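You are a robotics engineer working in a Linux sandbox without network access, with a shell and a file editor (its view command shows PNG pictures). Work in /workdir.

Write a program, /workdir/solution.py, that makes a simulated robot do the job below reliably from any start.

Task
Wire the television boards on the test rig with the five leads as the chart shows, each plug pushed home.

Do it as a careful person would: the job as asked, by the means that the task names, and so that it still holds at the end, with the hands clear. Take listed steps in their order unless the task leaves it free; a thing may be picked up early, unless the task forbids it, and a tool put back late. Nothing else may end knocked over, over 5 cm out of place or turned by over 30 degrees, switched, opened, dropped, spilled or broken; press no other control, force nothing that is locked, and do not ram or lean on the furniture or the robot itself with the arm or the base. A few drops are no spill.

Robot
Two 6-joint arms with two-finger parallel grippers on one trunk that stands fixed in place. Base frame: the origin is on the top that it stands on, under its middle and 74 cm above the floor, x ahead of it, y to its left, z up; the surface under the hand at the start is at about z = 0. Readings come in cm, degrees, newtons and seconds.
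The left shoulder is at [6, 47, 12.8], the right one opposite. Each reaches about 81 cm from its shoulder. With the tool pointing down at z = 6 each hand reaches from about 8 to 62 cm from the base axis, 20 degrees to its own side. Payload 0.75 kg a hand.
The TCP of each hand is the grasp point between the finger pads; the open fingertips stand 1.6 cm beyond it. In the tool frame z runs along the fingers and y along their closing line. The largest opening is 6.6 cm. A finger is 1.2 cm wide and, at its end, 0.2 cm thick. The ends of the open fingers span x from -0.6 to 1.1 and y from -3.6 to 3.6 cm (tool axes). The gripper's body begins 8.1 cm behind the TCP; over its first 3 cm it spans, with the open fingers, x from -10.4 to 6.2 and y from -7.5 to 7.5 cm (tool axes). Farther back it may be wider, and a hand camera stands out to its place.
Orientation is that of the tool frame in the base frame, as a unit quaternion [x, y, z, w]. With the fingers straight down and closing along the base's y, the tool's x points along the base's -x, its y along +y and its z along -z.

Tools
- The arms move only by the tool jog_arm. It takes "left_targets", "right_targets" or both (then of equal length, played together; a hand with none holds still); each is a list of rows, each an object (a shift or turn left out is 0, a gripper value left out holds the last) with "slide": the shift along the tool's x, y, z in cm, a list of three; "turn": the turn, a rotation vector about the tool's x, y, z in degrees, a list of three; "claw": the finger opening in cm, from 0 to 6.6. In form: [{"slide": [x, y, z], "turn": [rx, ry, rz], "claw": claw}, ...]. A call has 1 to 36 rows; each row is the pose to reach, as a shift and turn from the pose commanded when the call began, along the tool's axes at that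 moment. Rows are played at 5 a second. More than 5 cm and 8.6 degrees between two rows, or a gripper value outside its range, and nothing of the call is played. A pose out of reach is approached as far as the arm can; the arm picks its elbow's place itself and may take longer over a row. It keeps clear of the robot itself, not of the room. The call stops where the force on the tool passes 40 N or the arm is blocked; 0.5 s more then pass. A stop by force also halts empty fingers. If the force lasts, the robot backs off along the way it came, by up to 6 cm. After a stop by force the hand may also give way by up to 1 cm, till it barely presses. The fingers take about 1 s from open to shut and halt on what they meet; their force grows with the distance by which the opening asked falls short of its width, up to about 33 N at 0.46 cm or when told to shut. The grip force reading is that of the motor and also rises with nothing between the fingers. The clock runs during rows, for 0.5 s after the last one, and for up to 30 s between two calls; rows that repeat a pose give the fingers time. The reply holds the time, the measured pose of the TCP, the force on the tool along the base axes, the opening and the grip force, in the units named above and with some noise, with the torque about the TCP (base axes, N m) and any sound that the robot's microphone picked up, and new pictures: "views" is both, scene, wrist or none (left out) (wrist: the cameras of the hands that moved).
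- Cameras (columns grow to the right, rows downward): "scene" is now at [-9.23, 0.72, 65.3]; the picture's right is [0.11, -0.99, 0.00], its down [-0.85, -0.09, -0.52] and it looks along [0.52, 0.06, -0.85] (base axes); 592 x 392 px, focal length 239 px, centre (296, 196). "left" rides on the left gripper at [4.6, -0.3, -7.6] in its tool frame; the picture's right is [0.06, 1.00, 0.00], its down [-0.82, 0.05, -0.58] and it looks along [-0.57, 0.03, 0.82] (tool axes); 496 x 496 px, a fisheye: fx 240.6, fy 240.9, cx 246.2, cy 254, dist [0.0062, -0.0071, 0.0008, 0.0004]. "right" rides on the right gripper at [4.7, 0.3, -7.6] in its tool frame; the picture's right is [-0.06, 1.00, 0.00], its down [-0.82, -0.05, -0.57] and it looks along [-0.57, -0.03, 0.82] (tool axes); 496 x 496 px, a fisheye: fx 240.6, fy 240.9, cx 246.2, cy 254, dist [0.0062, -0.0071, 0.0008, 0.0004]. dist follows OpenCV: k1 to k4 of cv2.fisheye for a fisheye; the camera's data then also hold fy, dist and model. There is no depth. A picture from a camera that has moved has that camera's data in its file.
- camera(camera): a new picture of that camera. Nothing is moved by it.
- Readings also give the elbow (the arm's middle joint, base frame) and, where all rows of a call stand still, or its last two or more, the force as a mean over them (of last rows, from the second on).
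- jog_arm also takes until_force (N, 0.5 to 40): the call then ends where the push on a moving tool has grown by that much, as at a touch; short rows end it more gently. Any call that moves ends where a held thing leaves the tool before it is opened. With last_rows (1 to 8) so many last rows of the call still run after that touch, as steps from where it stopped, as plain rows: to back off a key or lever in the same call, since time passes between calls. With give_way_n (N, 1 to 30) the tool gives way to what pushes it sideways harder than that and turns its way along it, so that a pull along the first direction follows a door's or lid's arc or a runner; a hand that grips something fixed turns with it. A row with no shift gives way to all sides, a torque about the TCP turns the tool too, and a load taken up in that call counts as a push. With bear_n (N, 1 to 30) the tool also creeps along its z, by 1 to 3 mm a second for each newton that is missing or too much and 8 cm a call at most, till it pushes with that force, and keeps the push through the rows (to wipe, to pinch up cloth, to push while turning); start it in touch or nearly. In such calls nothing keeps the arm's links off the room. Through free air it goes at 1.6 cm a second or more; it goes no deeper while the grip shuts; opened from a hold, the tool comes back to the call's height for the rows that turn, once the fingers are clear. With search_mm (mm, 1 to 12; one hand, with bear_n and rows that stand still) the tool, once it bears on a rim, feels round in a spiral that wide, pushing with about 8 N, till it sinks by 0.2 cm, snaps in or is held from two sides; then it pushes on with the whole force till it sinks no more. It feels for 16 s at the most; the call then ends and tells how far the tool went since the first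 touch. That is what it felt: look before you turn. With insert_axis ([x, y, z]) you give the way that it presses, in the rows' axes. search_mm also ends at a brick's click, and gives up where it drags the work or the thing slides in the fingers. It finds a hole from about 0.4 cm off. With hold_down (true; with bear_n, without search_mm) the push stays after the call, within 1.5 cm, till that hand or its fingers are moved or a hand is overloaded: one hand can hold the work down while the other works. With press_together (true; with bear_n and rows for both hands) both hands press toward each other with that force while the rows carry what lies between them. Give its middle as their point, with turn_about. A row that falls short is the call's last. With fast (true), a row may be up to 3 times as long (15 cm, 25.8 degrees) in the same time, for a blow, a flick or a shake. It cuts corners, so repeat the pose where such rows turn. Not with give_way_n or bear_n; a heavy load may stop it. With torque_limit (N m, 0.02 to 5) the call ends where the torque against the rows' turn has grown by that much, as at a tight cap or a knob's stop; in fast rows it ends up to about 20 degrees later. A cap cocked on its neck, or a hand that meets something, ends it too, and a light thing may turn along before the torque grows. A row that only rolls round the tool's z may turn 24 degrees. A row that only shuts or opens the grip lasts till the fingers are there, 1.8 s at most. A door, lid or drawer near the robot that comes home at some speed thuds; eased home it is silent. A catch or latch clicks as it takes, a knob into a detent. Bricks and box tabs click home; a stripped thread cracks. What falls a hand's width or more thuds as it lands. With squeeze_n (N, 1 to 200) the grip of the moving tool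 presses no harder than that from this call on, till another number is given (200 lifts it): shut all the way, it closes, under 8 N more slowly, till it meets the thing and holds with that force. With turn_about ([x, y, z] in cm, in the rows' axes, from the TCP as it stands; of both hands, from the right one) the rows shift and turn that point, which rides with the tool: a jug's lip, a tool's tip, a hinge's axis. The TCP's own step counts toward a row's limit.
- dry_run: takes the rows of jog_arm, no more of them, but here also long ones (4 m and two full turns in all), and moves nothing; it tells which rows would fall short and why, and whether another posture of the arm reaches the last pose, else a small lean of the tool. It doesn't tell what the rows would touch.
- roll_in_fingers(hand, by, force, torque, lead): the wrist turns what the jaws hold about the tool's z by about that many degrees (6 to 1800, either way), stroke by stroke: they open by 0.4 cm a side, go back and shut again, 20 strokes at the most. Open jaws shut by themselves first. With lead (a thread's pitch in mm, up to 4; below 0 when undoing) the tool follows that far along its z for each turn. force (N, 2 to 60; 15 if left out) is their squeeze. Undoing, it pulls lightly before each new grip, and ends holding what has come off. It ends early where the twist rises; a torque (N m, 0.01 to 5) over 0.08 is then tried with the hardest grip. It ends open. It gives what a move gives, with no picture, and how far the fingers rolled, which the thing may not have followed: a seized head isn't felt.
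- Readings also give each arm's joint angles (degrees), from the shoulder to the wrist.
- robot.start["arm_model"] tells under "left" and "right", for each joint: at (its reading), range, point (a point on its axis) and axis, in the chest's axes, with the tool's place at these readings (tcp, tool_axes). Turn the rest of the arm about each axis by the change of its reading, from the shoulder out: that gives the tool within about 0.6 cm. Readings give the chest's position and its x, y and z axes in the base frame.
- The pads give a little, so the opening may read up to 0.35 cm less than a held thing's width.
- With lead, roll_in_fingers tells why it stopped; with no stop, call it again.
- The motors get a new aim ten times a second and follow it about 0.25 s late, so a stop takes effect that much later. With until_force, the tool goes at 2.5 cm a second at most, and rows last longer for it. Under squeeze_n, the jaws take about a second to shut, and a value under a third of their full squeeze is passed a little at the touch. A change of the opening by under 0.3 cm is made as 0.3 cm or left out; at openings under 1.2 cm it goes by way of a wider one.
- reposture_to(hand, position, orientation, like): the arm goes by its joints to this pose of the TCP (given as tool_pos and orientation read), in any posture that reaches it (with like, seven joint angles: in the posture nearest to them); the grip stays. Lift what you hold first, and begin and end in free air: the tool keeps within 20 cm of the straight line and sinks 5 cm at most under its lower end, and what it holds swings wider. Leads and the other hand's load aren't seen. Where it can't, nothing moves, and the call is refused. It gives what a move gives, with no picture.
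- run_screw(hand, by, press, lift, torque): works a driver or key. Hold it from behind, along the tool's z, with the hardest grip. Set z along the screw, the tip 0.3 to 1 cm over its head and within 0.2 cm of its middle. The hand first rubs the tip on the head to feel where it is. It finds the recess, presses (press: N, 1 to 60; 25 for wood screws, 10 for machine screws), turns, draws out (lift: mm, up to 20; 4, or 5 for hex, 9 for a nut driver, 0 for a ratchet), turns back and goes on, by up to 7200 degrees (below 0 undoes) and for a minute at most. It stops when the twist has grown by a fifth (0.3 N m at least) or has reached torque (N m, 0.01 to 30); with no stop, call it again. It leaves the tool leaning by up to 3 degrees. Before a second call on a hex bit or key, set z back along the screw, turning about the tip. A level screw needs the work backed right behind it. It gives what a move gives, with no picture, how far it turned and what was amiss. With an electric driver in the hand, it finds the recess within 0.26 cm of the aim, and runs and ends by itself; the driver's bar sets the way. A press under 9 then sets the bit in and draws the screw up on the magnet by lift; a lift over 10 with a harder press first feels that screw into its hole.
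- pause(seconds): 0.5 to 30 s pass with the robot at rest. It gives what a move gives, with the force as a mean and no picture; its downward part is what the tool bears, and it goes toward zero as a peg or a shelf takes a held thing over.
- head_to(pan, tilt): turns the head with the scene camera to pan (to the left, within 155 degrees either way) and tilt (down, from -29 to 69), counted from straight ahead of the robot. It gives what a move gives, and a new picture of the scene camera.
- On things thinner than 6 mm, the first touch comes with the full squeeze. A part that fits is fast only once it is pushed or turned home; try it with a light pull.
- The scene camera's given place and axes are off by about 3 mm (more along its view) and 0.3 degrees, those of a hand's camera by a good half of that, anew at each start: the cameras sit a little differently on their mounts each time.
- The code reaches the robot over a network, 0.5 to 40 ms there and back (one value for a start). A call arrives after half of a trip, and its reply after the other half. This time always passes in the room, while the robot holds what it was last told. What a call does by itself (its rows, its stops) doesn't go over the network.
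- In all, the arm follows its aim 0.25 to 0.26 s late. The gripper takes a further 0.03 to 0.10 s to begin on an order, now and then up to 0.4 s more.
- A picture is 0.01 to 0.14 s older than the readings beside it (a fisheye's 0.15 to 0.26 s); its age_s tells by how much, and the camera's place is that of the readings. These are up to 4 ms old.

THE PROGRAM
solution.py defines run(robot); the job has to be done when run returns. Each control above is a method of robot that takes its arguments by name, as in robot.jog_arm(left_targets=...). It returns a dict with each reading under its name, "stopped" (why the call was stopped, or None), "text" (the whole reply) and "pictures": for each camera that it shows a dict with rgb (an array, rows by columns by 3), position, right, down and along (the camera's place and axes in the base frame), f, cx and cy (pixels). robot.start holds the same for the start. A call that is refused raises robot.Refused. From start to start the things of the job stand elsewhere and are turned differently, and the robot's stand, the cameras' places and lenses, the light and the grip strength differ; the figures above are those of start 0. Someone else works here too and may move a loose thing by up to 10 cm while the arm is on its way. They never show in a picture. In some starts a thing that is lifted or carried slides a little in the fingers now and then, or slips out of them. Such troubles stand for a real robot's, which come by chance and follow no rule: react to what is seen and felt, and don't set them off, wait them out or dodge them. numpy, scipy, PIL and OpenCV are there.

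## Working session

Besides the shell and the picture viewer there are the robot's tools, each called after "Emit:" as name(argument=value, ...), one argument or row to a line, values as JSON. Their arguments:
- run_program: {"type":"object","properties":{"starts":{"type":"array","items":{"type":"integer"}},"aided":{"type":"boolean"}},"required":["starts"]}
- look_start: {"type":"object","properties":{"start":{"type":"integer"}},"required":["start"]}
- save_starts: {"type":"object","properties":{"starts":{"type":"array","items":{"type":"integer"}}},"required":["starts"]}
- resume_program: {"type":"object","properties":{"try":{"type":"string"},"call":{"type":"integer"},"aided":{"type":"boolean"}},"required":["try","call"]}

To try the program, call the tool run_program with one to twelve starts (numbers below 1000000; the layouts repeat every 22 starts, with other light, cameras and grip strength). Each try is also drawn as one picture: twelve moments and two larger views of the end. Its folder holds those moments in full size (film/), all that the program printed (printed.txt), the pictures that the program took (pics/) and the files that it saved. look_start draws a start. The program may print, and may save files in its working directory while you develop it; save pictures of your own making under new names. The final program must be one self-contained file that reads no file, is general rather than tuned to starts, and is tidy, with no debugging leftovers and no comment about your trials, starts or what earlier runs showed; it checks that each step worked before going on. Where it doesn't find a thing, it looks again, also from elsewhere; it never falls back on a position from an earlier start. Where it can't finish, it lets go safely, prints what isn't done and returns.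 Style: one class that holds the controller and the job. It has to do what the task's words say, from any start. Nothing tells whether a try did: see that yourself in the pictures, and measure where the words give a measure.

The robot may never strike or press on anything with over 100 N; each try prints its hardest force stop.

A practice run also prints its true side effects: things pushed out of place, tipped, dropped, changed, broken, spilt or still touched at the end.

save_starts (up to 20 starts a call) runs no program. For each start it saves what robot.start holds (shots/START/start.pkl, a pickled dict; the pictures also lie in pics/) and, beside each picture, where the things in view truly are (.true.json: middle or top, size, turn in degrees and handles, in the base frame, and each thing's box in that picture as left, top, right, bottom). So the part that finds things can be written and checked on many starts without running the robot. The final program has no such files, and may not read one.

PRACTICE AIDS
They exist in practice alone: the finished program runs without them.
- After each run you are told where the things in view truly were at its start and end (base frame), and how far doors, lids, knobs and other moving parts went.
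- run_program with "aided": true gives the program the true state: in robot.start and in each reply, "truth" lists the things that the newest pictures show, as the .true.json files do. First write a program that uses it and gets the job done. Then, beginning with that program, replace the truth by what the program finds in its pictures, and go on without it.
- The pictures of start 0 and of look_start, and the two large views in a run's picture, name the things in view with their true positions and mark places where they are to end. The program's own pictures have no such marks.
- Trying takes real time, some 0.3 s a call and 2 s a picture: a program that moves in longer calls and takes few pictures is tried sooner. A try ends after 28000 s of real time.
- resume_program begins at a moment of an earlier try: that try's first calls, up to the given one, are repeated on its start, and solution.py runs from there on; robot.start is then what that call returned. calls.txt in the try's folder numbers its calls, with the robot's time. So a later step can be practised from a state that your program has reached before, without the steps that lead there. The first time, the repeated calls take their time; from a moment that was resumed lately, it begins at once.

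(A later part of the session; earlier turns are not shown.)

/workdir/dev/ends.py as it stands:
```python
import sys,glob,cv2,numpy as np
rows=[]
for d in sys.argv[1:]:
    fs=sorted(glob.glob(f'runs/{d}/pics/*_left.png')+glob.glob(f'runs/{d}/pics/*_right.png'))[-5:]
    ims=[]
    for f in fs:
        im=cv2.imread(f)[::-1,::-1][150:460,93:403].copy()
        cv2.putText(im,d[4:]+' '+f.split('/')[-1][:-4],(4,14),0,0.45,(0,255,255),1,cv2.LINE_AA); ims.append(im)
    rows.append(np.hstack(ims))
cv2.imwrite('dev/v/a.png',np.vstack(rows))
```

```bash
cd /workdir && grep -v '^$' runs/037_start317/printed.txt | grep -v '^\[' | cut -c1-330
```

```text
survey [('lead', [24.1, -15.3, 1.2], None, [[34.0, -26.4, 4.0], [25.7, 0.8, 0.5], [20.0, -6.9, 0.2], [25.0, -24.7, 1.9]]), ('plug', [26.7, 2.3, 0.5], -34.0, ''), ('plug', [35.9, -26.4, 4.0], -90.0, '')]
survey [('lead', [24.1, -15.3, 1.2], None, [[34.0, -26.4, 4.0], [25.7, 0.8, 0.5], [20.0, -6.9, 0.2], [25.0, -24.7, 1.9]]), ('plug', [26.7, 2.3, 0.5], -34.0, ''), ('plug', [35.9, -26.4, 4.0], -90.0, '')]
survey [('lead', [24.1, -15.3, 1.2], None, [[34.0, -26.4, 4.0], [25.7, 0.8, 0.5], [20.0, -6.9, 0.2], [25.0, -24.7, 1.9]]), ('plug', [26.7, 2.3, 0.5], -34.0, ''), ('plug', [35.9, -26.4, 4.0], -90.0, '')]
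pick [('lead', [24.1, -15.3, 1.2], None, [[34.0, -26.4, 4.0], [25.7, 0.8, 0.5], [20.0, -6.9, 0.2], [25.0, -24.7, 1.9]]), ('plug', [26.7, 2.3, 0.5], -34.0, ''), ('plug', [35.9, -26.4, 4.0], -90.0, '')]
pick [('lead', [24.1, -15.3, 1.2], None, [[34.0, -26.4, 4.0], [25.7, 0.8, 0.5], [20.0, -6.9, 0.2], [25.0, -24.7, 1.9]]), ('plug', [26.7, 2.3, 0.5], -34.0, ''), ('plug', [35.9, -26.4, 4.0], -90.0, '')]
pick [('lead', [24.1, -15.3, 1.2], None, [[34.0, -26.4, 4.0], [25.7, 0.8, 0.5], [20.0, -6.9, 0.2], [25.0, -24.7, 1.9]]), ('plug', [26.7, 2.3, 0.5], -34.0, ''), ('plug', [35.9, -26.4, 4.0], -90.0, '')]
carry [-10.41   2.29   2.1 ] yaw 55.8 roll 0.2 pitch -0.0 [('lead', [24.0, -15.3, 1.4], None, [[34.0, -26.4, 4.0], [25.3, 0.7, 2.1], [19.9, -7.0, 0.6], [25.0, -24.8, 1.7]]), ('plug', [26.4, 2.3, 2.1], -34.0, ''), ('plug', [35.9, -26.4, 4.0], -90.0, '')]
carry [-10.66   2.54   3.16] yaw 55.9 roll 0.5 pitch 0.4 [('lead', [24.1, -15.1, 1.6], None, [[34.0, -26.4, 4.0], [25.1, 1.0, 3.1], [20.0, -6.8, 0.9], [25.1, -24.6, 1.5]]), ('plug', [26.1, 2.5, 3.1], -34.0, ''), ('plug', [35.9, -26.4, 4.0], -90.0, '')]
carry [-10.89   2.57   4.66] yaw 55.8 roll 0.5 pitch 0.4 [('lead', [24.0, -15.1, 2.4], None, [[34.0, -26.4, 4.0], [24.8, 1.0, 4.6], [19.8, -6.7, 2.3], [25.5, -24.7, 1.9]]), ('plug', [25.9, 2.5, 4.6], -34.0, ''), ('plug', [35.9, -26.4, 4.0], -90.0, '')]
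carry [-11.15   2.51   6.2 ] yaw 56.0 roll 0.1 pitch 0.2 [('lead', [23.8, -15.0, 3.2], None, [[34.0, -26.4, 4.0], [24.6, 0.9, 6.2], [19.6, -6.8, 3.6], [25.4, -24.7, 2.1]]), ('plug', [25.6, 2.5, 6.2], -34.0, ''), ('plug', [35.9, -26.4, 4.0], -90.0, '')]
carry [-9.94  2.68  6.24] yaw 45.1 roll 0.0 pitch 0.6 [('lead', [24.2, -14.5, 3.3], None, [[34.0, -26.4, 4.0], [25.5, 1.2, 6.2], [20.0, -6.1, 3.7], [25.5, -24.2, 2.3]]), ('plug', [26.8, 2.6, 6.3], -45.0, ''), ('plug', [35.9, -26.4, 4.0], -91.0, '')]
carry [-8.72  2.57  6.25] yaw 33.7 roll 0.2 pitch 0.3 [('lead', [24.5, -14.1, 3.3], None, [[34.0, -26.4, 4.0], [26.5, 1.3, 6.2], [20.7, -5.1, 3.9], [25.6, -23.8, 2.3]]), ('plug', [28.0, 2.4, 6.3], -56.0, ''), ('plug', [35.9, -26.4, 4.0], -91.0, '')]
carry [-7.68  2.67  6.19] yaw 22.3 roll -0.1 pitch 0.1 [('lead', [24.9, -13.5, 3.4], None, [[34.0, -26.3, 4.0], [27.4, 1.7, 6.2], [21.2, -4.3, 3.9], [28.6, -24.9, 3.1]]), ('plug', [29.1, 2.4, 6.2], -68.0, ''), ('plug', [35.9, -26.4, 4.0], -92.0, '')]
carry [-6.52  2.57  6.28] yaw 11.5 roll -0.3 pitch -0.1 [('lead', [25.3, -12.8, 3.6], None, [[34.0, -26.2, 4.0], [28.4, 1.9, 6.3], [21.9, -3.5, 4.0], [28.7, -24.4, 3.2]]), ('plug', [30.2, 2.3, 6.3], -78.0, ''), ('plug', [35.9, -26.3, 4.0], -95.0, '')]
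carry [-5.34  2.61  6.29] yaw 0.2 roll -0.1 pitch 0.0 [('lead', [25.9, -12.2, 3.7], None, [[34.0, -26.2, 4.0], [29.5, 2.3, 6.3], [23.1, -2.3, 4.2], [29.2, -24.3, 3.4]]), ('plug', [31.4, 2.3, 6.3], -90.0, ''), ('plug', [35.9, -26.3, 4.0], -96.0, '')]
carry [-4.88  2.61  5.47] yaw -0.1 roll -0.3 pitch 0.3 [('lead', [26.1, -12.2, 3.4], None, [[34.0, -26.2, 4.0], [30.0, 2.3, 5.5], [23.1, -2.6, 3.5], [29.2, -24.3, 3.4]]), ('plug', [31.8, 2.3, 5.5], -90.0, ''), ('plug', [35.9, -26.3, 4.0], -96.0, '')]
carry [-4.38  2.57  4.59] yaw 0.1 roll -0.1 pitch 0.2 [('lead', [26.3, -12.2, 3.1], None, [[34.0, -26.2, 4.0], [30.5, 2.2, 4.6], [23.5, -2.6, 2.9], [29.2, -24.4, 3.4]]), ('plug', [32.3, 2.2, 4.7], -90.0, ''), ('plug', [35.9, -26.3, 4.0], -96.0, '')]
insert [('lead', [26.6, -12.1, 3.0], None, [[34.0, -26.2, 4.0], [31.4, 2.3, 4.0], [24.2, -2.4, 2.7], [28.8, -24.0, 3.3]]), ('plug', [33.3, 2.3, 4.0], -90.0, ''), ('plug', [35.9, -26.3, 4.0], -96.0, '')]
insert [('lead', [27.3, -12.0, 3.1], None, [[34.0, -26.2, 4.0], [32.9, 2.3, 4.1], [25.4, -2.2, 3.0], [28.9, -24.0, 3.3]]), ('plug', [34.7, 2.3, 4.1], -90.0, ''), ('plug', [35.9, -26.3, 4.0], -96.0, '')]
```

```bash
cd /workdir && cp final.py solution.py && cmp solution.py dev/final_036.py && cmp solution.py runs/036_start70014/solution.py && echo same; python -c "print([(n,n%22) for n in [110000+2201*i for i in range(10)]+[132007+22*50, 140003+22*7]])"
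```

```text
same
[(110000, 0), (112201, 1), (114402, 2), (116603, 3), (118804, 4), (121005, 5), (123206, 6), (125407, 7), (127608, 8), (129809, 9), (133107, 7), (140157, 17)]
```

Emit:
run_program(
  starts=[110000,112201,114402,116603,118804,121005,123206,125407,127608,129809,133107,140157],
  aided=false,
)

```text
start 110000: the program ran to its end; ended at 643 s after 494 calls; force stops 0; side effects: none; picture: runs/038_start110000/film.png
truly, at the start (base frame, cm): red lead middle [18.8, 29.3, 0.3]; red plug middle [24.3, 36.0, 0.5], turned -60.0 degrees; red plug middle [27.3, 31.1, 0.5], turned -58.0 degrees; black lead middle [19.0, 26.0, 0.5]; black plug middle [27.7, 24.6, 0.5], turned -120.0 degrees; black plug middle [25.0, 20.1, 0.5], turned -111.0 degrees; blue lead middle [18.8, -20.1, 0.4]; blue plug middle [24.4, -12.9, 0.5], turned -56.0 degrees; blue plug middle [27.3, -18.5, 0.5], turned -56.0 degrees; yellow lead middle [15.5, -27.6, 0.4]; yellow plug middle [26.4, -25.9, 0.5], turned -111.0 degrees; yellow plug middle [21.5, -35.9, 0.5], turned -110.0 degrees; green lead middle [13.5, 5.2, 0.2]; green plug middle [25.7, 10.7, 0.5], turned -108.0 degrees; green plug middle [20.1, -6.5, 0.5], turned -108.0 degrees; wiring chart middle [55.4, 9.3, 11.5], turned -89.0 degrees
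truly, at the end (base frame, cm): red lead middle [22.9, 24.9, 2.9]; red plug middle [31.0, 29.0, 3.9], turned -90.0 degrees; red plug middle [31.0, 20.7, 4.0], turned -90.0 degrees; black lead middle [22.8, 11.2, 3.0]; black plug middle [31.0, 14.8, 4.0], turned -90.0 degrees; black plug middle [31.0, 7.5, 4.0], turned -90.0 degrees; blue lead middle [22.9, -11.2, 2.4]; blue plug middle [30.9, -8.1, 4.0], turned -90.0 degrees; blue plug middle [30.9, -14.4, 4.0], turned -90.0 degrees; yellow lead middle [22.7, -11.9, 2.4]; yellow plug middle [30.9, -3.0, 4.0], turned -90.0 degrees; yellow plug middle [30.9, -20.6, 4.0], turned -91.0 degrees; green lead middle [23.1, -12.1, 3.0]; green plug middle [30.9, 2.3, 4.0], turned -89.0 degrees; green plug middle [30.9, -26.4, 4.0], turned -90.0 degrees; wiring chart middle [55.4, 9.3, 11.5], turned -89.0 degrees
The green plug is not home in socket 10.
All five leads are plugged home.

start 112201: the program ran to its end; ended at 615 s after 452 calls; force stops 0; side effects: none; picture: runs/038_start112201/film.png
truly, at the start (base frame, cm): red lead middle [23.1, 44.5, 0.3]; red plug middle [31.8, 43.1, 0.5], turned -121.0 degrees; red plug middle [28.5, 37.5, 0.5], turned -121.0 degrees; black lead middle [28.8, 32.8, 0.3]; black plug middle [37.5, 30.7, 0.5], turned -127.0 degrees; black plug middle [33.6, 25.5, 0.5], turned -127.0 degrees; blue lead middle [29.7, -7.8, 0.3]; blue plug middle [38.3, -5.6, 0.5], turned -97.0 degrees; blue plug middle [37.5, -12.0, 0.5], turned -97.0 degrees; yellow lead middle [18.9, -23.9, 0.3]; yellow plug middle [27.1, -17.0, 0.5], turned -82.0 degrees; yellow plug middle [28.7, -28.4, 0.5], turned -82.0 degrees; green lead middle [27.2, 9.8, 0.2]; green plug middle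 [35.0, 20.7, 0.5], turned -78.0 degrees; green plug middle [38.7, 3.0, 0.5], turned -78.0 degrees; wiring chart middle [64.5, 12.0, 11.5], turned -90.0 degrees
truly, at the end (base frame, cm): red lead middle [32.8, 29.9, 3.4]; red plug middle [40.9, 34.0, 4.0], turned -90.0 degrees; red plug middle [40.9, 25.7, 4.0], turned -90.0 degrees; black lead middle [32.8, 15.9, 3.1]; black plug middle [40.9, 19.8, 4.0], turned -90.0 degrees; black plug middle [41.0, 12.5, 4.0], turned -90.0 degrees; blue lead middle [32.9, -6.2, 2.4]; blue plug middle [40.9, -3.2, 4.0], turned -90.0 degrees; blue plug middle [40.9, -9.4, 3.9], turned -90.0 degrees; yellow lead middle [32.6, -6.8, 2.7]; yellow plug middle [41.0, 2.1, 4.0], turned -90.0 degrees; yellow plug middle [40.9, -15.6, 4.0], turned -90.0 degrees; green lead middle [33.1, -7.1, 3.1]; green plug middle [40.9, 7.3, 4.0], turned -90.0 degrees; green plug middle [40.9, -21.4, 4.0], turned -91.0 degrees; battery rest middle [11.9, -75.0, 0.6], turned -90.0 degrees
All five leads are plugged home.

start 114402: the program ran to its end; ended at 552 s after 410 calls; force stops 0; side effects: none; picture: runs/038_start114402/film.png
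truly, at the start (base frame, cm): red lead middle [25.9, 30.9, 0.3]; red plug middle [34.8, 31.4, 0.5], turned -108.0 degrees; red plug middle [32.7, 25.2, 0.5], turned -108.0 degrees; black lead middle [18.7, 20.4, 0.3]; black plug middle [27.5, 21.5, 0.5], turned -105.0 degrees; black plug middle [25.9, 15.2, 0.5], turned -105.0 degrees; blue lead middle [24.6, -21.4, 0.3]; blue plug middle [32.6, -17.6, 0.5], turned -86.0 degrees; blue plug middle [33.1, -24.0, 0.5], turned -86.0 degrees; yellow lead middle [23.8, -34.6, 0.3]; yellow plug middle [31.8, -27.4, 0.5], turned -80.0 degrees; yellow plug middle [33.7, -38.8, 0.5], turned -80.0 degrees; green lead middle [18.1, -5.3, 0.2]; green plug middle [24.4, 6.4, 0.5], turned -70.0 degrees; green plug middle [30.4, -10.5, 0.5], turned -70.0 degrees; wiring chart middle [59.3, 1.1, 11.5], turned -89.0 degrees
truly, at the end (base frame, cm): red lead middle [27.9, 19.9, 2.8]; red plug middle [35.9, 24.0, 3.9], turned -90.0 degrees; red plug middle [36.0, 15.7, 4.0], turned -90.0 degrees; black lead middle [27.8, 6.2, 2.9]; black plug middle [35.9, 9.8, 4.0], turned -90.0 degrees; black plug middle [36.0, 2.5, 4.0], turned -90.0 degrees; blue lead middle [27.9, -16.3, 2.5]; blue plug middle [35.9, -13.1, 4.0], turned -90.0 degrees; blue plug middle [35.9, -19.4, 4.0], turned -90.0 degrees; yellow lead middle [27.6, -16.8, 2.6]; yellow plug middle [35.9, -7.9, 3.9], turned -90.0 degrees; yellow plug middle [35.9, -25.6, 4.0], turned -90.0 degrees; green lead middle [28.0, -17.0, 3.0]; green plug middle [35.9, -2.8, 4.0], turned -90.0 degrees; green plug middle [35.9, -31.4, 4.0], turned -94.0 degrees
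All five leads are plugged home.

start 116603: the program ran to its end; ended at 637 s after 474 calls; force stops 0; side effects: none; picture: runs/038_start116603/film.png
truly, at the start (base frame, cm): red lead middle [9.7, 26.6, 0.3]; red plug middle [18.3, 29.2, 0.5], turned -95.0 degrees; red plug middle [17.6, 22.6, 0.5], turned -95.0 degrees; black lead middle [19.2, 21.5, 0.3]; black plug middle [26.8, 26.1, 0.5], turned -80.0 degrees; black plug middle [27.9, 19.7, 0.5], turned -80.0 degrees; blue lead middle [13.7, -13.9, 0.3]; blue plug middle [21.0, -8.9, 0.5], turned -76.0 degrees; blue plug middle [22.5, -14.8, 0.5], turned -75.0 degrees; yellow lead middle [10.5, -22.9, 0.4]; yellow plug middle [20.3, -21.8, 0.5], turned -119.0 degrees; yellow plug middle [16.9, -32.3, 0.5], turned -120.0 degrees; green lead middle [14.2, 3.6, 0.2]; green plug middle [23.2, 13.4, 0.5], turned -85.0 degrees; green plug middle [24.8, -4.5, 0.5], turned -85.0 degrees; wiring chart middle [55.7, 0.9, 11.5], turned -90.0 degrees
truly, at the end (base frame, cm): red lead middle [22.9, 24.9, 3.0]; red plug middle [30.9, 29.0, 4.0], turned -90.0 degrees; red plug middle [30.9, 20.7, 4.0], turned -90.0 degrees; black lead middle [22.8, 11.2, 2.9]; black plug middle [30.9, 14.8, 4.0], turned -90.0 degrees; black plug middle [30.9, 7.5, 4.0], turned -90.0 degrees; blue lead middle [22.9, -11.3, 2.5]; blue plug middle [30.9, -8.1, 4.0], turned -90.0 degrees; blue plug middle [30.9, -14.4, 4.0], turned -90.0 degrees; yellow lead middle [22.6, -11.8, 2.6]; yellow plug middle [30.9, -2.9, 3.9], turned -90.0 degrees; yellow plug middle [31.0, -20.6, 4.0], turned -90.0 degrees; green lead middle [23.1, -12.1, 3.1]; green plug middle [30.9, 2.3, 4.0], turned -89.0 degrees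; green plug middle [30.9, -26.4, 4.0], turned -91.0 degrees
All five leads are plugged home.

start 118804: the program ran to its end; ended at 554 s after 412 calls; force stops 0; side effects: none; picture: runs/038_start118804/film.png
truly, at the start (base frame, cm): red lead middle [28.7, 31.2, 0.3]; red plug middle [36.4, 35.4, 0.5], turned -83.0 degrees; red plug middle [37.2, 29.0, 0.5], turned -83.0 degrees; black lead middle [29.4, 8.2, 0.3]; black plug middle [35.2, 14.9, 0.5], turned -62.0 degrees; black plug middle [38.3, 9.2, 0.5], turned -62.0 degrees; blue lead middle [26.1, -21.2, 0.3]; blue plug middle [34.4, -18.1, 0.5], turned -90.0 degrees; blue plug middle [34.3, -24.6, 0.5], turned -90.0 degrees; yellow lead middle [26.2, -35.7, 0.3]; yellow plug middle [34.1, -28.5, 0.5], turned -80.0 degrees; yellow plug middle [36.1, -39.8, 0.5], turned -80.0 degrees; green lead middle [22.4, 1.7, 0.3]; green plug middle [31.9, 11.0, 0.5], turned -88.0 degrees; green plug middle [32.6, -6.8, 0.5], turned -88.0 degrees; wiring chart middle [66.0, -1.0, 11.5], turned -89.0 degrees
truly, at the end (base frame, cm): red lead middle [32.9, 19.9, 2.9]; red plug middle [40.9, 24.0, 3.9], turned -90.0 degrees; red plug middle [41.0, 15.7, 4.0], turned -90.0 degrees; black lead middle [32.8, 6.2, 3.0]; black plug middle [40.9, 9.8, 4.0], turned -90.0 degrees; black plug middle [41.0, 2.5, 4.0], turned -90.0 degrees; blue lead middle [32.9, -16.2, 2.4]; blue plug middle [40.9, -13.1, 4.0], turned -90.0 degrees; blue plug middle [40.9, -19.4, 4.0], turned -90.0 degrees; yellow lead middle [32.5, -16.8, 2.9]; yellow plug middle [40.9, -8.0, 4.0], turned -90.0 degrees; yellow plug middle [40.9, -25.6, 4.0], turned -90.0 degrees; green lead middle [33.1, -17.2, 2.8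]; green plug middle [40.9, -2.7, 4.0], turned -90.0 degrees; green plug middle [40.9, -31.4, 4.0], turned -90.0 degrees
All five leads are plugged home.

start 121005: the program ran to its end; ended at 621 s after 468 calls; force stops 0; side effects: none; picture: runs/038_start121005/film.png
truly, at the start (base frame, cm): red lead middle [24.6, 41.8, 0.3]; red plug middle [33.0, 39.2, 0.5], turned -129.0 degrees; red plug middle [28.9, 34.1, 0.5], turned -129.0 degrees; black lead middle [11.2, 16.9, 0.3]; black plug middle [18.3, 22.3, 0.5], turned -74.0 degrees; black plug middle [20.1, 16.0, 0.5], turned -74.0 degrees; blue lead middle [17.4, -10.7, 0.3]; blue plug middle [26.0, -8.7, 0.5], turned -98.0 degrees; blue plug middle [25.1, -15.2, 0.5], turned -98.0 degrees; yellow lead middle [5.1, -22.0, 0.3]; yellow plug middle [15.4, -19.2, 0.5], turned -107.0 degrees; yellow plug middle [12.0, -30.2, 0.5], turned -107.0 degrees; green lead middle [18.1, 5.8, 0.2]; green plug middle [28.2, 15.3, 0.5], turned -91.0 degrees; green plug middle [27.8, -2.7, 0.5], turned -91.0 degrees; wiring chart middle [53.9, -1.7, 11.5], turned -90.0 degrees
truly, at the end (base frame, cm): red lead middle [22.8, 24.9, 3.0]; red plug middle [30.9, 29.0, 4.0], turned -90.0 degrees; red plug middle [30.9, 20.7, 4.0], turned -90.0 degrees; black lead middle [22.8, 11.2, 3.0]; black plug middle [30.9, 14.8, 4.0], turned -90.0 degrees; black plug middle [30.9, 7.5, 4.0], turned -90.0 degrees; blue lead middle [22.9, -11.3, 2.6]; blue plug middle [30.9, -8.1, 4.0], turned -90.0 degrees; blue plug middle [30.9, -14.5, 4.0], turned -90.0 degrees; yellow lead middle [22.5, -11.8, 2.8]; yellow plug middle [30.9, -3.0, 4.0], turned -89.0 degrees; yellow plug middle [30.9, -20.6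, 4.0], turned -91.0 degrees; green lead middle [23.0, -12.3, 3.3]; green plug middle [30.9, 2.3, 4.0], turned -90.0 degrees; green plug middle [30.9, -26.4, 4.0], turned -92.0 degrees
The blue plug does not sit well in the fingers.
All five leads are plugged home.

start 123206: the program ran to its end; ended at 574 s after 433 calls; force stops 0; side effects: none; picture: runs/038_start123206/film.png
truly, at the start (base frame, cm): red lead middle [17.6, 32.0, 0.3]; red plug middle [24.2, 37.8, 0.5], turned -71.0 degrees; red plug middle [26.4, 31.6, 0.5], turned -71.0 degrees; black lead middle [18.2, 21.4, 0.3]; black plug middle [26.3, 24.9, 0.5], turned -88.0 degrees; black plug middle [26.5, 18.4, 0.5], turned -88.0 degrees; blue lead middle [14.3, -7.0, 0.4]; blue plug middle [21.4, -1.4, 0.5], turned -74.0 degrees; blue plug middle [23.2, -8.7, 0.5], turned -78.0 degrees; yellow lead middle [15.5, -27.5, 0.3]; yellow plug middle [26.1, -26.6, 0.5], turned -117.0 degrees; yellow plug middle [20.8, -36.8, 0.5], turned -117.0 degrees; green lead middle [18.1, 5.2, 0.2]; green plug middle [28.3, 13.9, 0.5], turned -92.0 degrees; green plug middle [27.7, -4.1, 0.5], turned -91.0 degrees; wiring chart middle [54.7, 3.5, 11.5], turned -91.0 degrees
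truly, at the end (base frame, cm): red lead middle [22.9, 24.9, 2.9]; red plug middle [31.0, 29.0, 3.9], turned -90.0 degrees; red plug middle [31.0, 20.7, 4.0], turned -90.0 degrees; black lead middle [22.8, 11.2, 2.9]; black plug middle [31.0, 14.8, 4.0], turned -90.0 degrees; black plug middle [31.0, 7.5, 4.0], turned -90.0 degrees; blue lead middle [22.9, -11.3, 2.4]; blue plug middle [30.9, -8.1, 4.0], turned -90.0 degrees; blue plug middle [30.9, -14.4, 3.9], turned -90.0 degrees; yellow lead middle [22.6, -11.8, 2.5]; yellow plug middle [30.9, -2.9, 3.9], turned -90.0 degrees; yellow plug middle [30.9, -20.6, 3.9], turned -90.0 degrees; green lead middle [23.0, -11.9, 2.9]; green plug middle [30.9, 2.3, 4.0], turned -90.0 degrees; green plug middle [30.9, -26.4, 4.0], turned -95.0 degrees
All five leads are plugged home.

start 125407: the program ran to its end; ended at 607 s after 459 calls; force stops 0; side effects: none; picture: runs/038_start125407/film.png
truly, at the start (base frame, cm): red lead middle [27.3, 35.8, 0.3]; red plug middle [36.0, 34.2, 0.5], turned -121.0 degrees; red plug middle [32.6, 28.7, 0.5], turned -121.0 degrees; black lead middle [22.7, 18.7, 0.3]; black plug middle [30.6, 22.8, 0.5], turned -84.0 degrees; black plug middle [31.2, 16.3, 0.5], turned -84.0 degrees; blue lead middle [20.5, -13.9, 0.4]; blue plug middle [25.9, -6.9, 0.5], turned -60.0 degrees; blue plug middle [29.3, -12.6, 0.5], turned -60.0 degrees; yellow lead middle [17.2, -28.1, 0.3]; yellow plug middle [22.6, -18.8, 0.5], turned -63.0 degrees; yellow plug middle [27.8, -29.0, 0.5], turned -63.0 degrees; green lead middle [20.0, -1.2, 0.2]; green plug middle [26.0, 10.8, 0.5], turned -69.0 degrees; green plug middle [32.5, -6.0, 0.5], turned -69.0 degrees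; wiring chart middle [59.9, -16.4, 11.5], turned -92.0 degrees
truly, at the end (base frame, cm): red lead middle [27.9, 19.9, 3.0]; red plug middle [35.9, 24.0, 4.0], turned -90.0 degrees; red plug middle [36.0, 15.7, 4.0], turned -90.0 degrees; black lead middle [27.8, 6.2, 3.1]; black plug middle [35.9, 9.8, 4.0], turned -90.0 degrees; black plug middle [35.9, 2.5, 4.0], turned -90.0 degrees; blue lead middle [27.8, -16.3, 2.7]; blue plug middle [35.9, -13.1, 4.0], turned -90.0 degrees; blue plug middle [35.9, -19.4, 4.0], turned -90.0 degrees; yellow lead middle [27.5, -16.7, 2.8]; yellow plug middle [35.9, -7.9, 4.0], turned -90.0 degrees; yellow plug middle [35.9, -25.6, 3.9], turned -92.0 degrees; green lead middle [28.1, -17.1, 3.2]; green plug middle [35.9, -2.7, 4.0], turned -90.0 degrees; green plug middle [35.9, -31.4, 4.0], turned -90.0 degrees; wiring chart middle [59.9, -16.4, 11.5], turned -92.0 degrees
All five leads are plugged home.

start 127608: the program ran to its end; ended at 569 s after 427 calls; force stops 0; side effects: none; picture: runs/038_start127608/film.png
truly, at the start (base frame, cm): red lead middle [28.1, 43.4, 0.3]; red plug middle [36.6, 41.2, 0.5], turned -125.0 degrees; red plug middle [32.9, 35.9, 0.5], turned -125.0 degrees; black lead middle [29.9, 19.0, 0.3]; black plug middle [38.1, 20.3, 0.5], turned -95.0 degrees; black plug middle [37.5, 13.9, 0.5], turned -95.0 degrees; blue lead middle [26.9, -7.2, 0.3]; blue plug middle [36.1, -7.6, 0.5], turned -121.0 degrees; blue plug middle [32.7, -13.2, 0.5], turned -121.0 degrees; yellow lead middle [20.8, -22.2, 0.3]; yellow plug middle [31.2, -19.8, 0.5], turned -110.0 degrees; yellow plug middle [27.4, -30.6, 0.5], turned -110.0 degrees; green lead middle [21.7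, 6.1, 0.2]; green plug middle [32.0, 14.7, 0.5], turned -92.0 degrees; green plug middle [31.3, -3.3, 0.5], turned -92.0 degrees; wiring chart middle [65.6, -2.0, 11.5], turned -89.0 degrees
truly, at the end (base frame, cm): red lead middle [32.9, 24.9, 3.0]; red plug middle [41.0, 29.0, 4.0], turned -90.0 degrees; red plug middle [41.0, 20.7, 4.0], turned -90.0 degrees; black lead middle [33.0, 12.3, 2.9]; black plug middle [41.0, 14.8, 4.0], turned -90.0 degrees; black plug middle [41.0, 7.5, 4.0], turned -90.0 degrees; blue lead middle [32.9, -12.3, 2.7]; blue plug middle [40.9, -8.1, 4.0], turned -90.0 degrees; blue plug middle [40.9, -14.5, 4.0], turned -90.0 degrees; yellow lead middle [32.6, -11.8, 2.4]; yellow plug middle [40.9, -3.0, 4.0], turned -90.0 degrees; yellow plug middle [40.9, -20.7, 3.9], turned -90.0 degrees; green lead middle [33.1, -12.1, 3.1]; green plug middle [41.0, 2.3, 4.0], turned -90.0 degrees; green plug middle [40.9, -26.4, 4.0], turned -91.0 degrees
All five leads are plugged home.

start 129809: the program ran to its end; ended at 576 s after 422 calls; force stops 0; side effects: none; picture: runs/038_start129809/film.png
truly, at the start (base frame, cm): red lead middle [26.9, 36.4, 0.4]; red plug middle [33.4, 43.1, 0.5], turned -63.0 degrees; red plug middle [35.2, 36.8, 0.6], turned -62.0 degrees; black lead middle [24.3, 29.1, 0.5]; black plug middle [32.7, 29.4, 0.5], turned -115.0 degrees; black plug middle [31.2, 22.7, 0.5], turned -114.0 degrees; blue lead middle [17.8, -17.4, 0.4]; blue plug middle [24.0, -11.0, 0.5], turned -65.0 degrees; blue plug middle [26.7, -17.0, 0.5], turned -65.0 degrees; yellow lead middle [18.9, -23.0, 0.3]; yellow plug middle [29.6, -23.1, 0.5], turned -123.0 degrees; yellow plug middle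 [23.3, -32.7, 0.5], turned -123.0 degrees; green lead middle [18.2, 2.9, 0.2]; green plug middle [28.2, 11.7, 0.5], turned -91.0 degrees; green plug middle [28.0, -6.3, 0.5], turned -91.0 degrees; wiring chart middle [59.5, 3.9, 11.5], turned -90.0 degrees
truly, at the end (base frame, cm): red lead middle [28.7, 22.3, 2.9]; red plug middle [35.9, 29.0, 4.0], turned -89.0 degrees; red plug middle [35.9, 20.7, 3.9], turned -90.0 degrees; black lead middle [28.2, 12.9, 3.1]; black plug middle [36.0, 14.8, 4.0], turned -90.0 degrees; black plug middle [36.0, 7.5, 4.0], turned -90.0 degrees; blue lead middle [27.9, -11.3, 2.5]; blue plug middle [35.9, -8.1, 4.0], turned -90.0 degrees; blue plug middle [35.9, -14.4, 4.0], turned -90.0 degrees; yellow lead middle [27.6, -11.8, 2.6]; yellow plug middle [35.9, -3.0, 4.0], turned -90.0 degrees; yellow plug middle [35.9, -20.6, 3.9], turned -90.0 degrees; green lead middle [28.1, -12.1, 3.0]; green plug middle [35.9, 2.3, 4.0], turned -90.0 degrees; green plug middle [35.9, -26.4, 4.0], turned -90.0 degrees
All five leads are plugged home.

start 133107: the program ran to its end; ended at 603 s after 456 calls; force stops 0; side effects: none; picture: runs/038_start133107/film.png
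truly, at the start (base frame, cm): red lead middle [27.3, 35.8, 0.3]; red plug middle [36.0, 34.2, 0.5], turned -121.0 degrees; red plug middle [32.6, 28.7, 0.5], turned -121.0 degrees; black lead middle [22.7, 18.7, 0.3]; black plug middle [30.6, 22.8, 0.5], turned -84.0 degrees; black plug middle [31.2, 16.3, 0.5], turned -84.0 degrees; blue lead middle [20.5, -13.9, 0.4]; blue plug middle [25.9, -6.9, 0.5], turned -60.0 degrees; blue plug middle [29.3, -12.6, 0.5], turned -60.0 degrees; yellow lead middle [17.2, -28.1, 0.3]; yellow plug middle [22.6, -18.8, 0.5], turned -63.0 degrees; yellow plug middle [27.8, -29.0, 0.5], turned -63.0 degrees; green lead middle [20.0, -1.2, 0.2]; green plug middle [26.0, 10.8, 0.5], turned -69.0 degrees; green plug middle [32.5, -6.0, 0.5], turned -69.0 degrees; wiring chart middle [59.9, -16.4, 11.5], turned -92.0 degrees
truly, at the end (base frame, cm): red lead middle [27.9, 19.9, 2.8]; red plug middle [35.9, 24.0, 3.9], turned -90.0 degrees; red plug middle [36.0, 15.7, 4.0], turned -90.0 degrees; black lead middle [27.8, 6.2, 3.0]; black plug middle [36.0, 9.8, 4.0], turned -90.0 degrees; black plug middle [36.0, 2.5, 4.0], turned -90.0 degrees; blue lead middle [27.9, -16.3, 2.6]; blue plug middle [35.9, -13.1, 4.0], turned -90.0 degrees; blue plug middle [35.9, -19.4, 4.0], turned -90.0 degrees; yellow lead middle [27.6, -16.8, 2.7]; yellow plug middle [35.9, -8.0, 4.0], turned -90.0 degrees; yellow plug middle [35.9, -25.6, 3.9], turned -90.0 degrees; green lead middle [28.0, -17.1, 3.0]; green plug middle [36.0, -2.8, 4.0], turned -90.0 degrees; green plug middle [35.9, -31.4, 3.9], turned -92.0 degrees; wiring chart middle [59.9, -16.4, 11.5], turned -92.0 degrees
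All five leads are plugged home.

start 140157: the program ran to its end; ended at 704 s after 528 calls; force stops 0; side effects: none; picture: runs/038_start140157/film.png
truly, at the start (base frame, cm): red lead middle [12.3, 14.6, 0.4]; red plug middle [20.6, 19.2, 0.5], turned -80.0 degrees; red plug middle [20.3, 10.5, 0.5], turned -94.0 degrees; black lead middle [20.1, 11.9, 0.3]; black plug middle [28.7, 13.9, 0.5], turned -98.0 degrees; black plug middle [27.8, 7.5, 0.5], turned -98.0 degrees; blue lead middle [21.8, -21.2, 0.3]; blue plug middle [30.4, -19.0, 0.5], turned -96.0 degrees; blue plug middle [29.6, -25.4, 0.5], turned -97.0 degrees; yellow lead middle [12.0, -25.0, 0.3]; yellow plug middle [22.1, -21.8, 0.5], turned -106.0 degrees; yellow plug middle [19.3, -33.1, 0.5], turned -106.0 degrees; green lead middle [19.2, -8.2, 0.2]; green plug middle [24.9, 2.8, 0.5], turned -72.0 degrees; green plug middle [32.4, -13.3, 0.5], turned -76.0 degrees; wiring chart middle [60.4, -6.6, 11.5], turned -93.0 degrees
truly, at the end (base frame, cm): red lead middle [27.8, 14.9, 3.4]; red plug middle [35.9, 19.0, 4.0], turned -90.0 degrees; red plug middle [35.9, 10.7, 4.0], turned -90.0 degrees; black lead middle [27.8, 1.2, 3.1]; black plug middle [35.9, 4.8, 4.0], turned -90.0 degrees; black plug middle [35.9, -2.5, 4.0], turned -90.0 degrees; blue lead middle [27.9, -21.3, 2.5]; blue plug middle [35.9, -18.1, 3.9], turned -90.0 degrees; blue plug middle [35.9, -24.4, 4.0], turned -90.0 degrees; yellow lead middle [27.6, -21.8, 2.6]; yellow plug middle [35.9, -12.9, 4.0], turned -90.0 degrees; yellow plug middle [35.9, -30.6, 4.0], turned -90.0 degrees; green lead middle [28.1, -22.1, 3.0]; green plug middle [35.9, -7.7, 3.9], turned -90.0 degrees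; green plug middle [35.9, -36.4, 4.0], turned -90.0 degrees
All five leads are plugged home.
```

```bash
cd /workdir && cmp solution.py dev/final_036.py && echo unchanged && python dev/ends.py 038_start110000 038_start123206 038_start129809 038_start140157 && cp dev/v/a.png dev/v/b.png && cat runs/036_*/printed.txt runs/038_*/printed.txt | sort | uniq -c && ls runs/038_start110000/pics | grep right.png | tail -12 | tr '\n' ' '
```

```text
unchanged
     24 All five leads are plugged home.
      1 The black plug does not sit well in the fingers.
      2 The blue plug does not sit well in the fingers.
      2 The green plug did not snap into socket 5.
      1 The green plug is not home in socket 10.
      1 The yellow plug does not sit well in the fingers.
465_right.png 470_right.png 475_right.png 480_right.png 485_right.png 489_right.png 496_right.png 498_right.png 512_right.png 530_right.png 535_right.png 540_right.png 
```

View /workdir/dev/v/b.png

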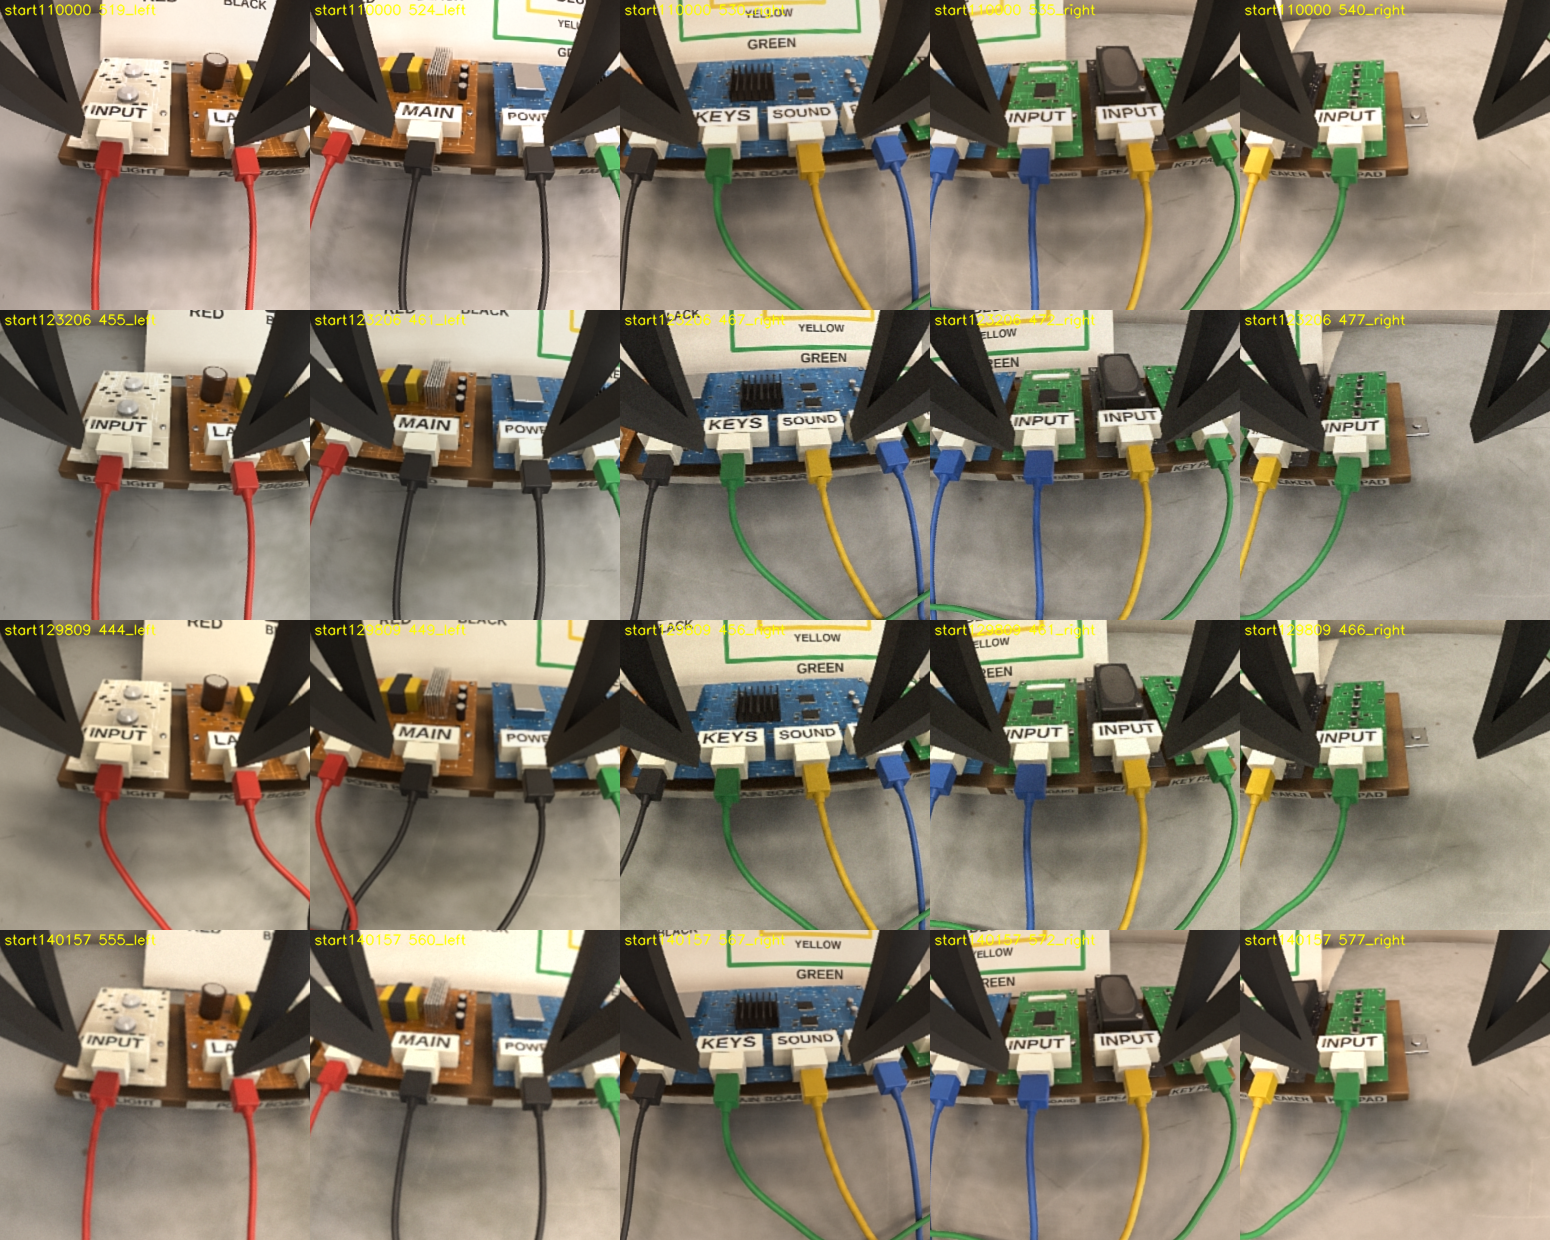

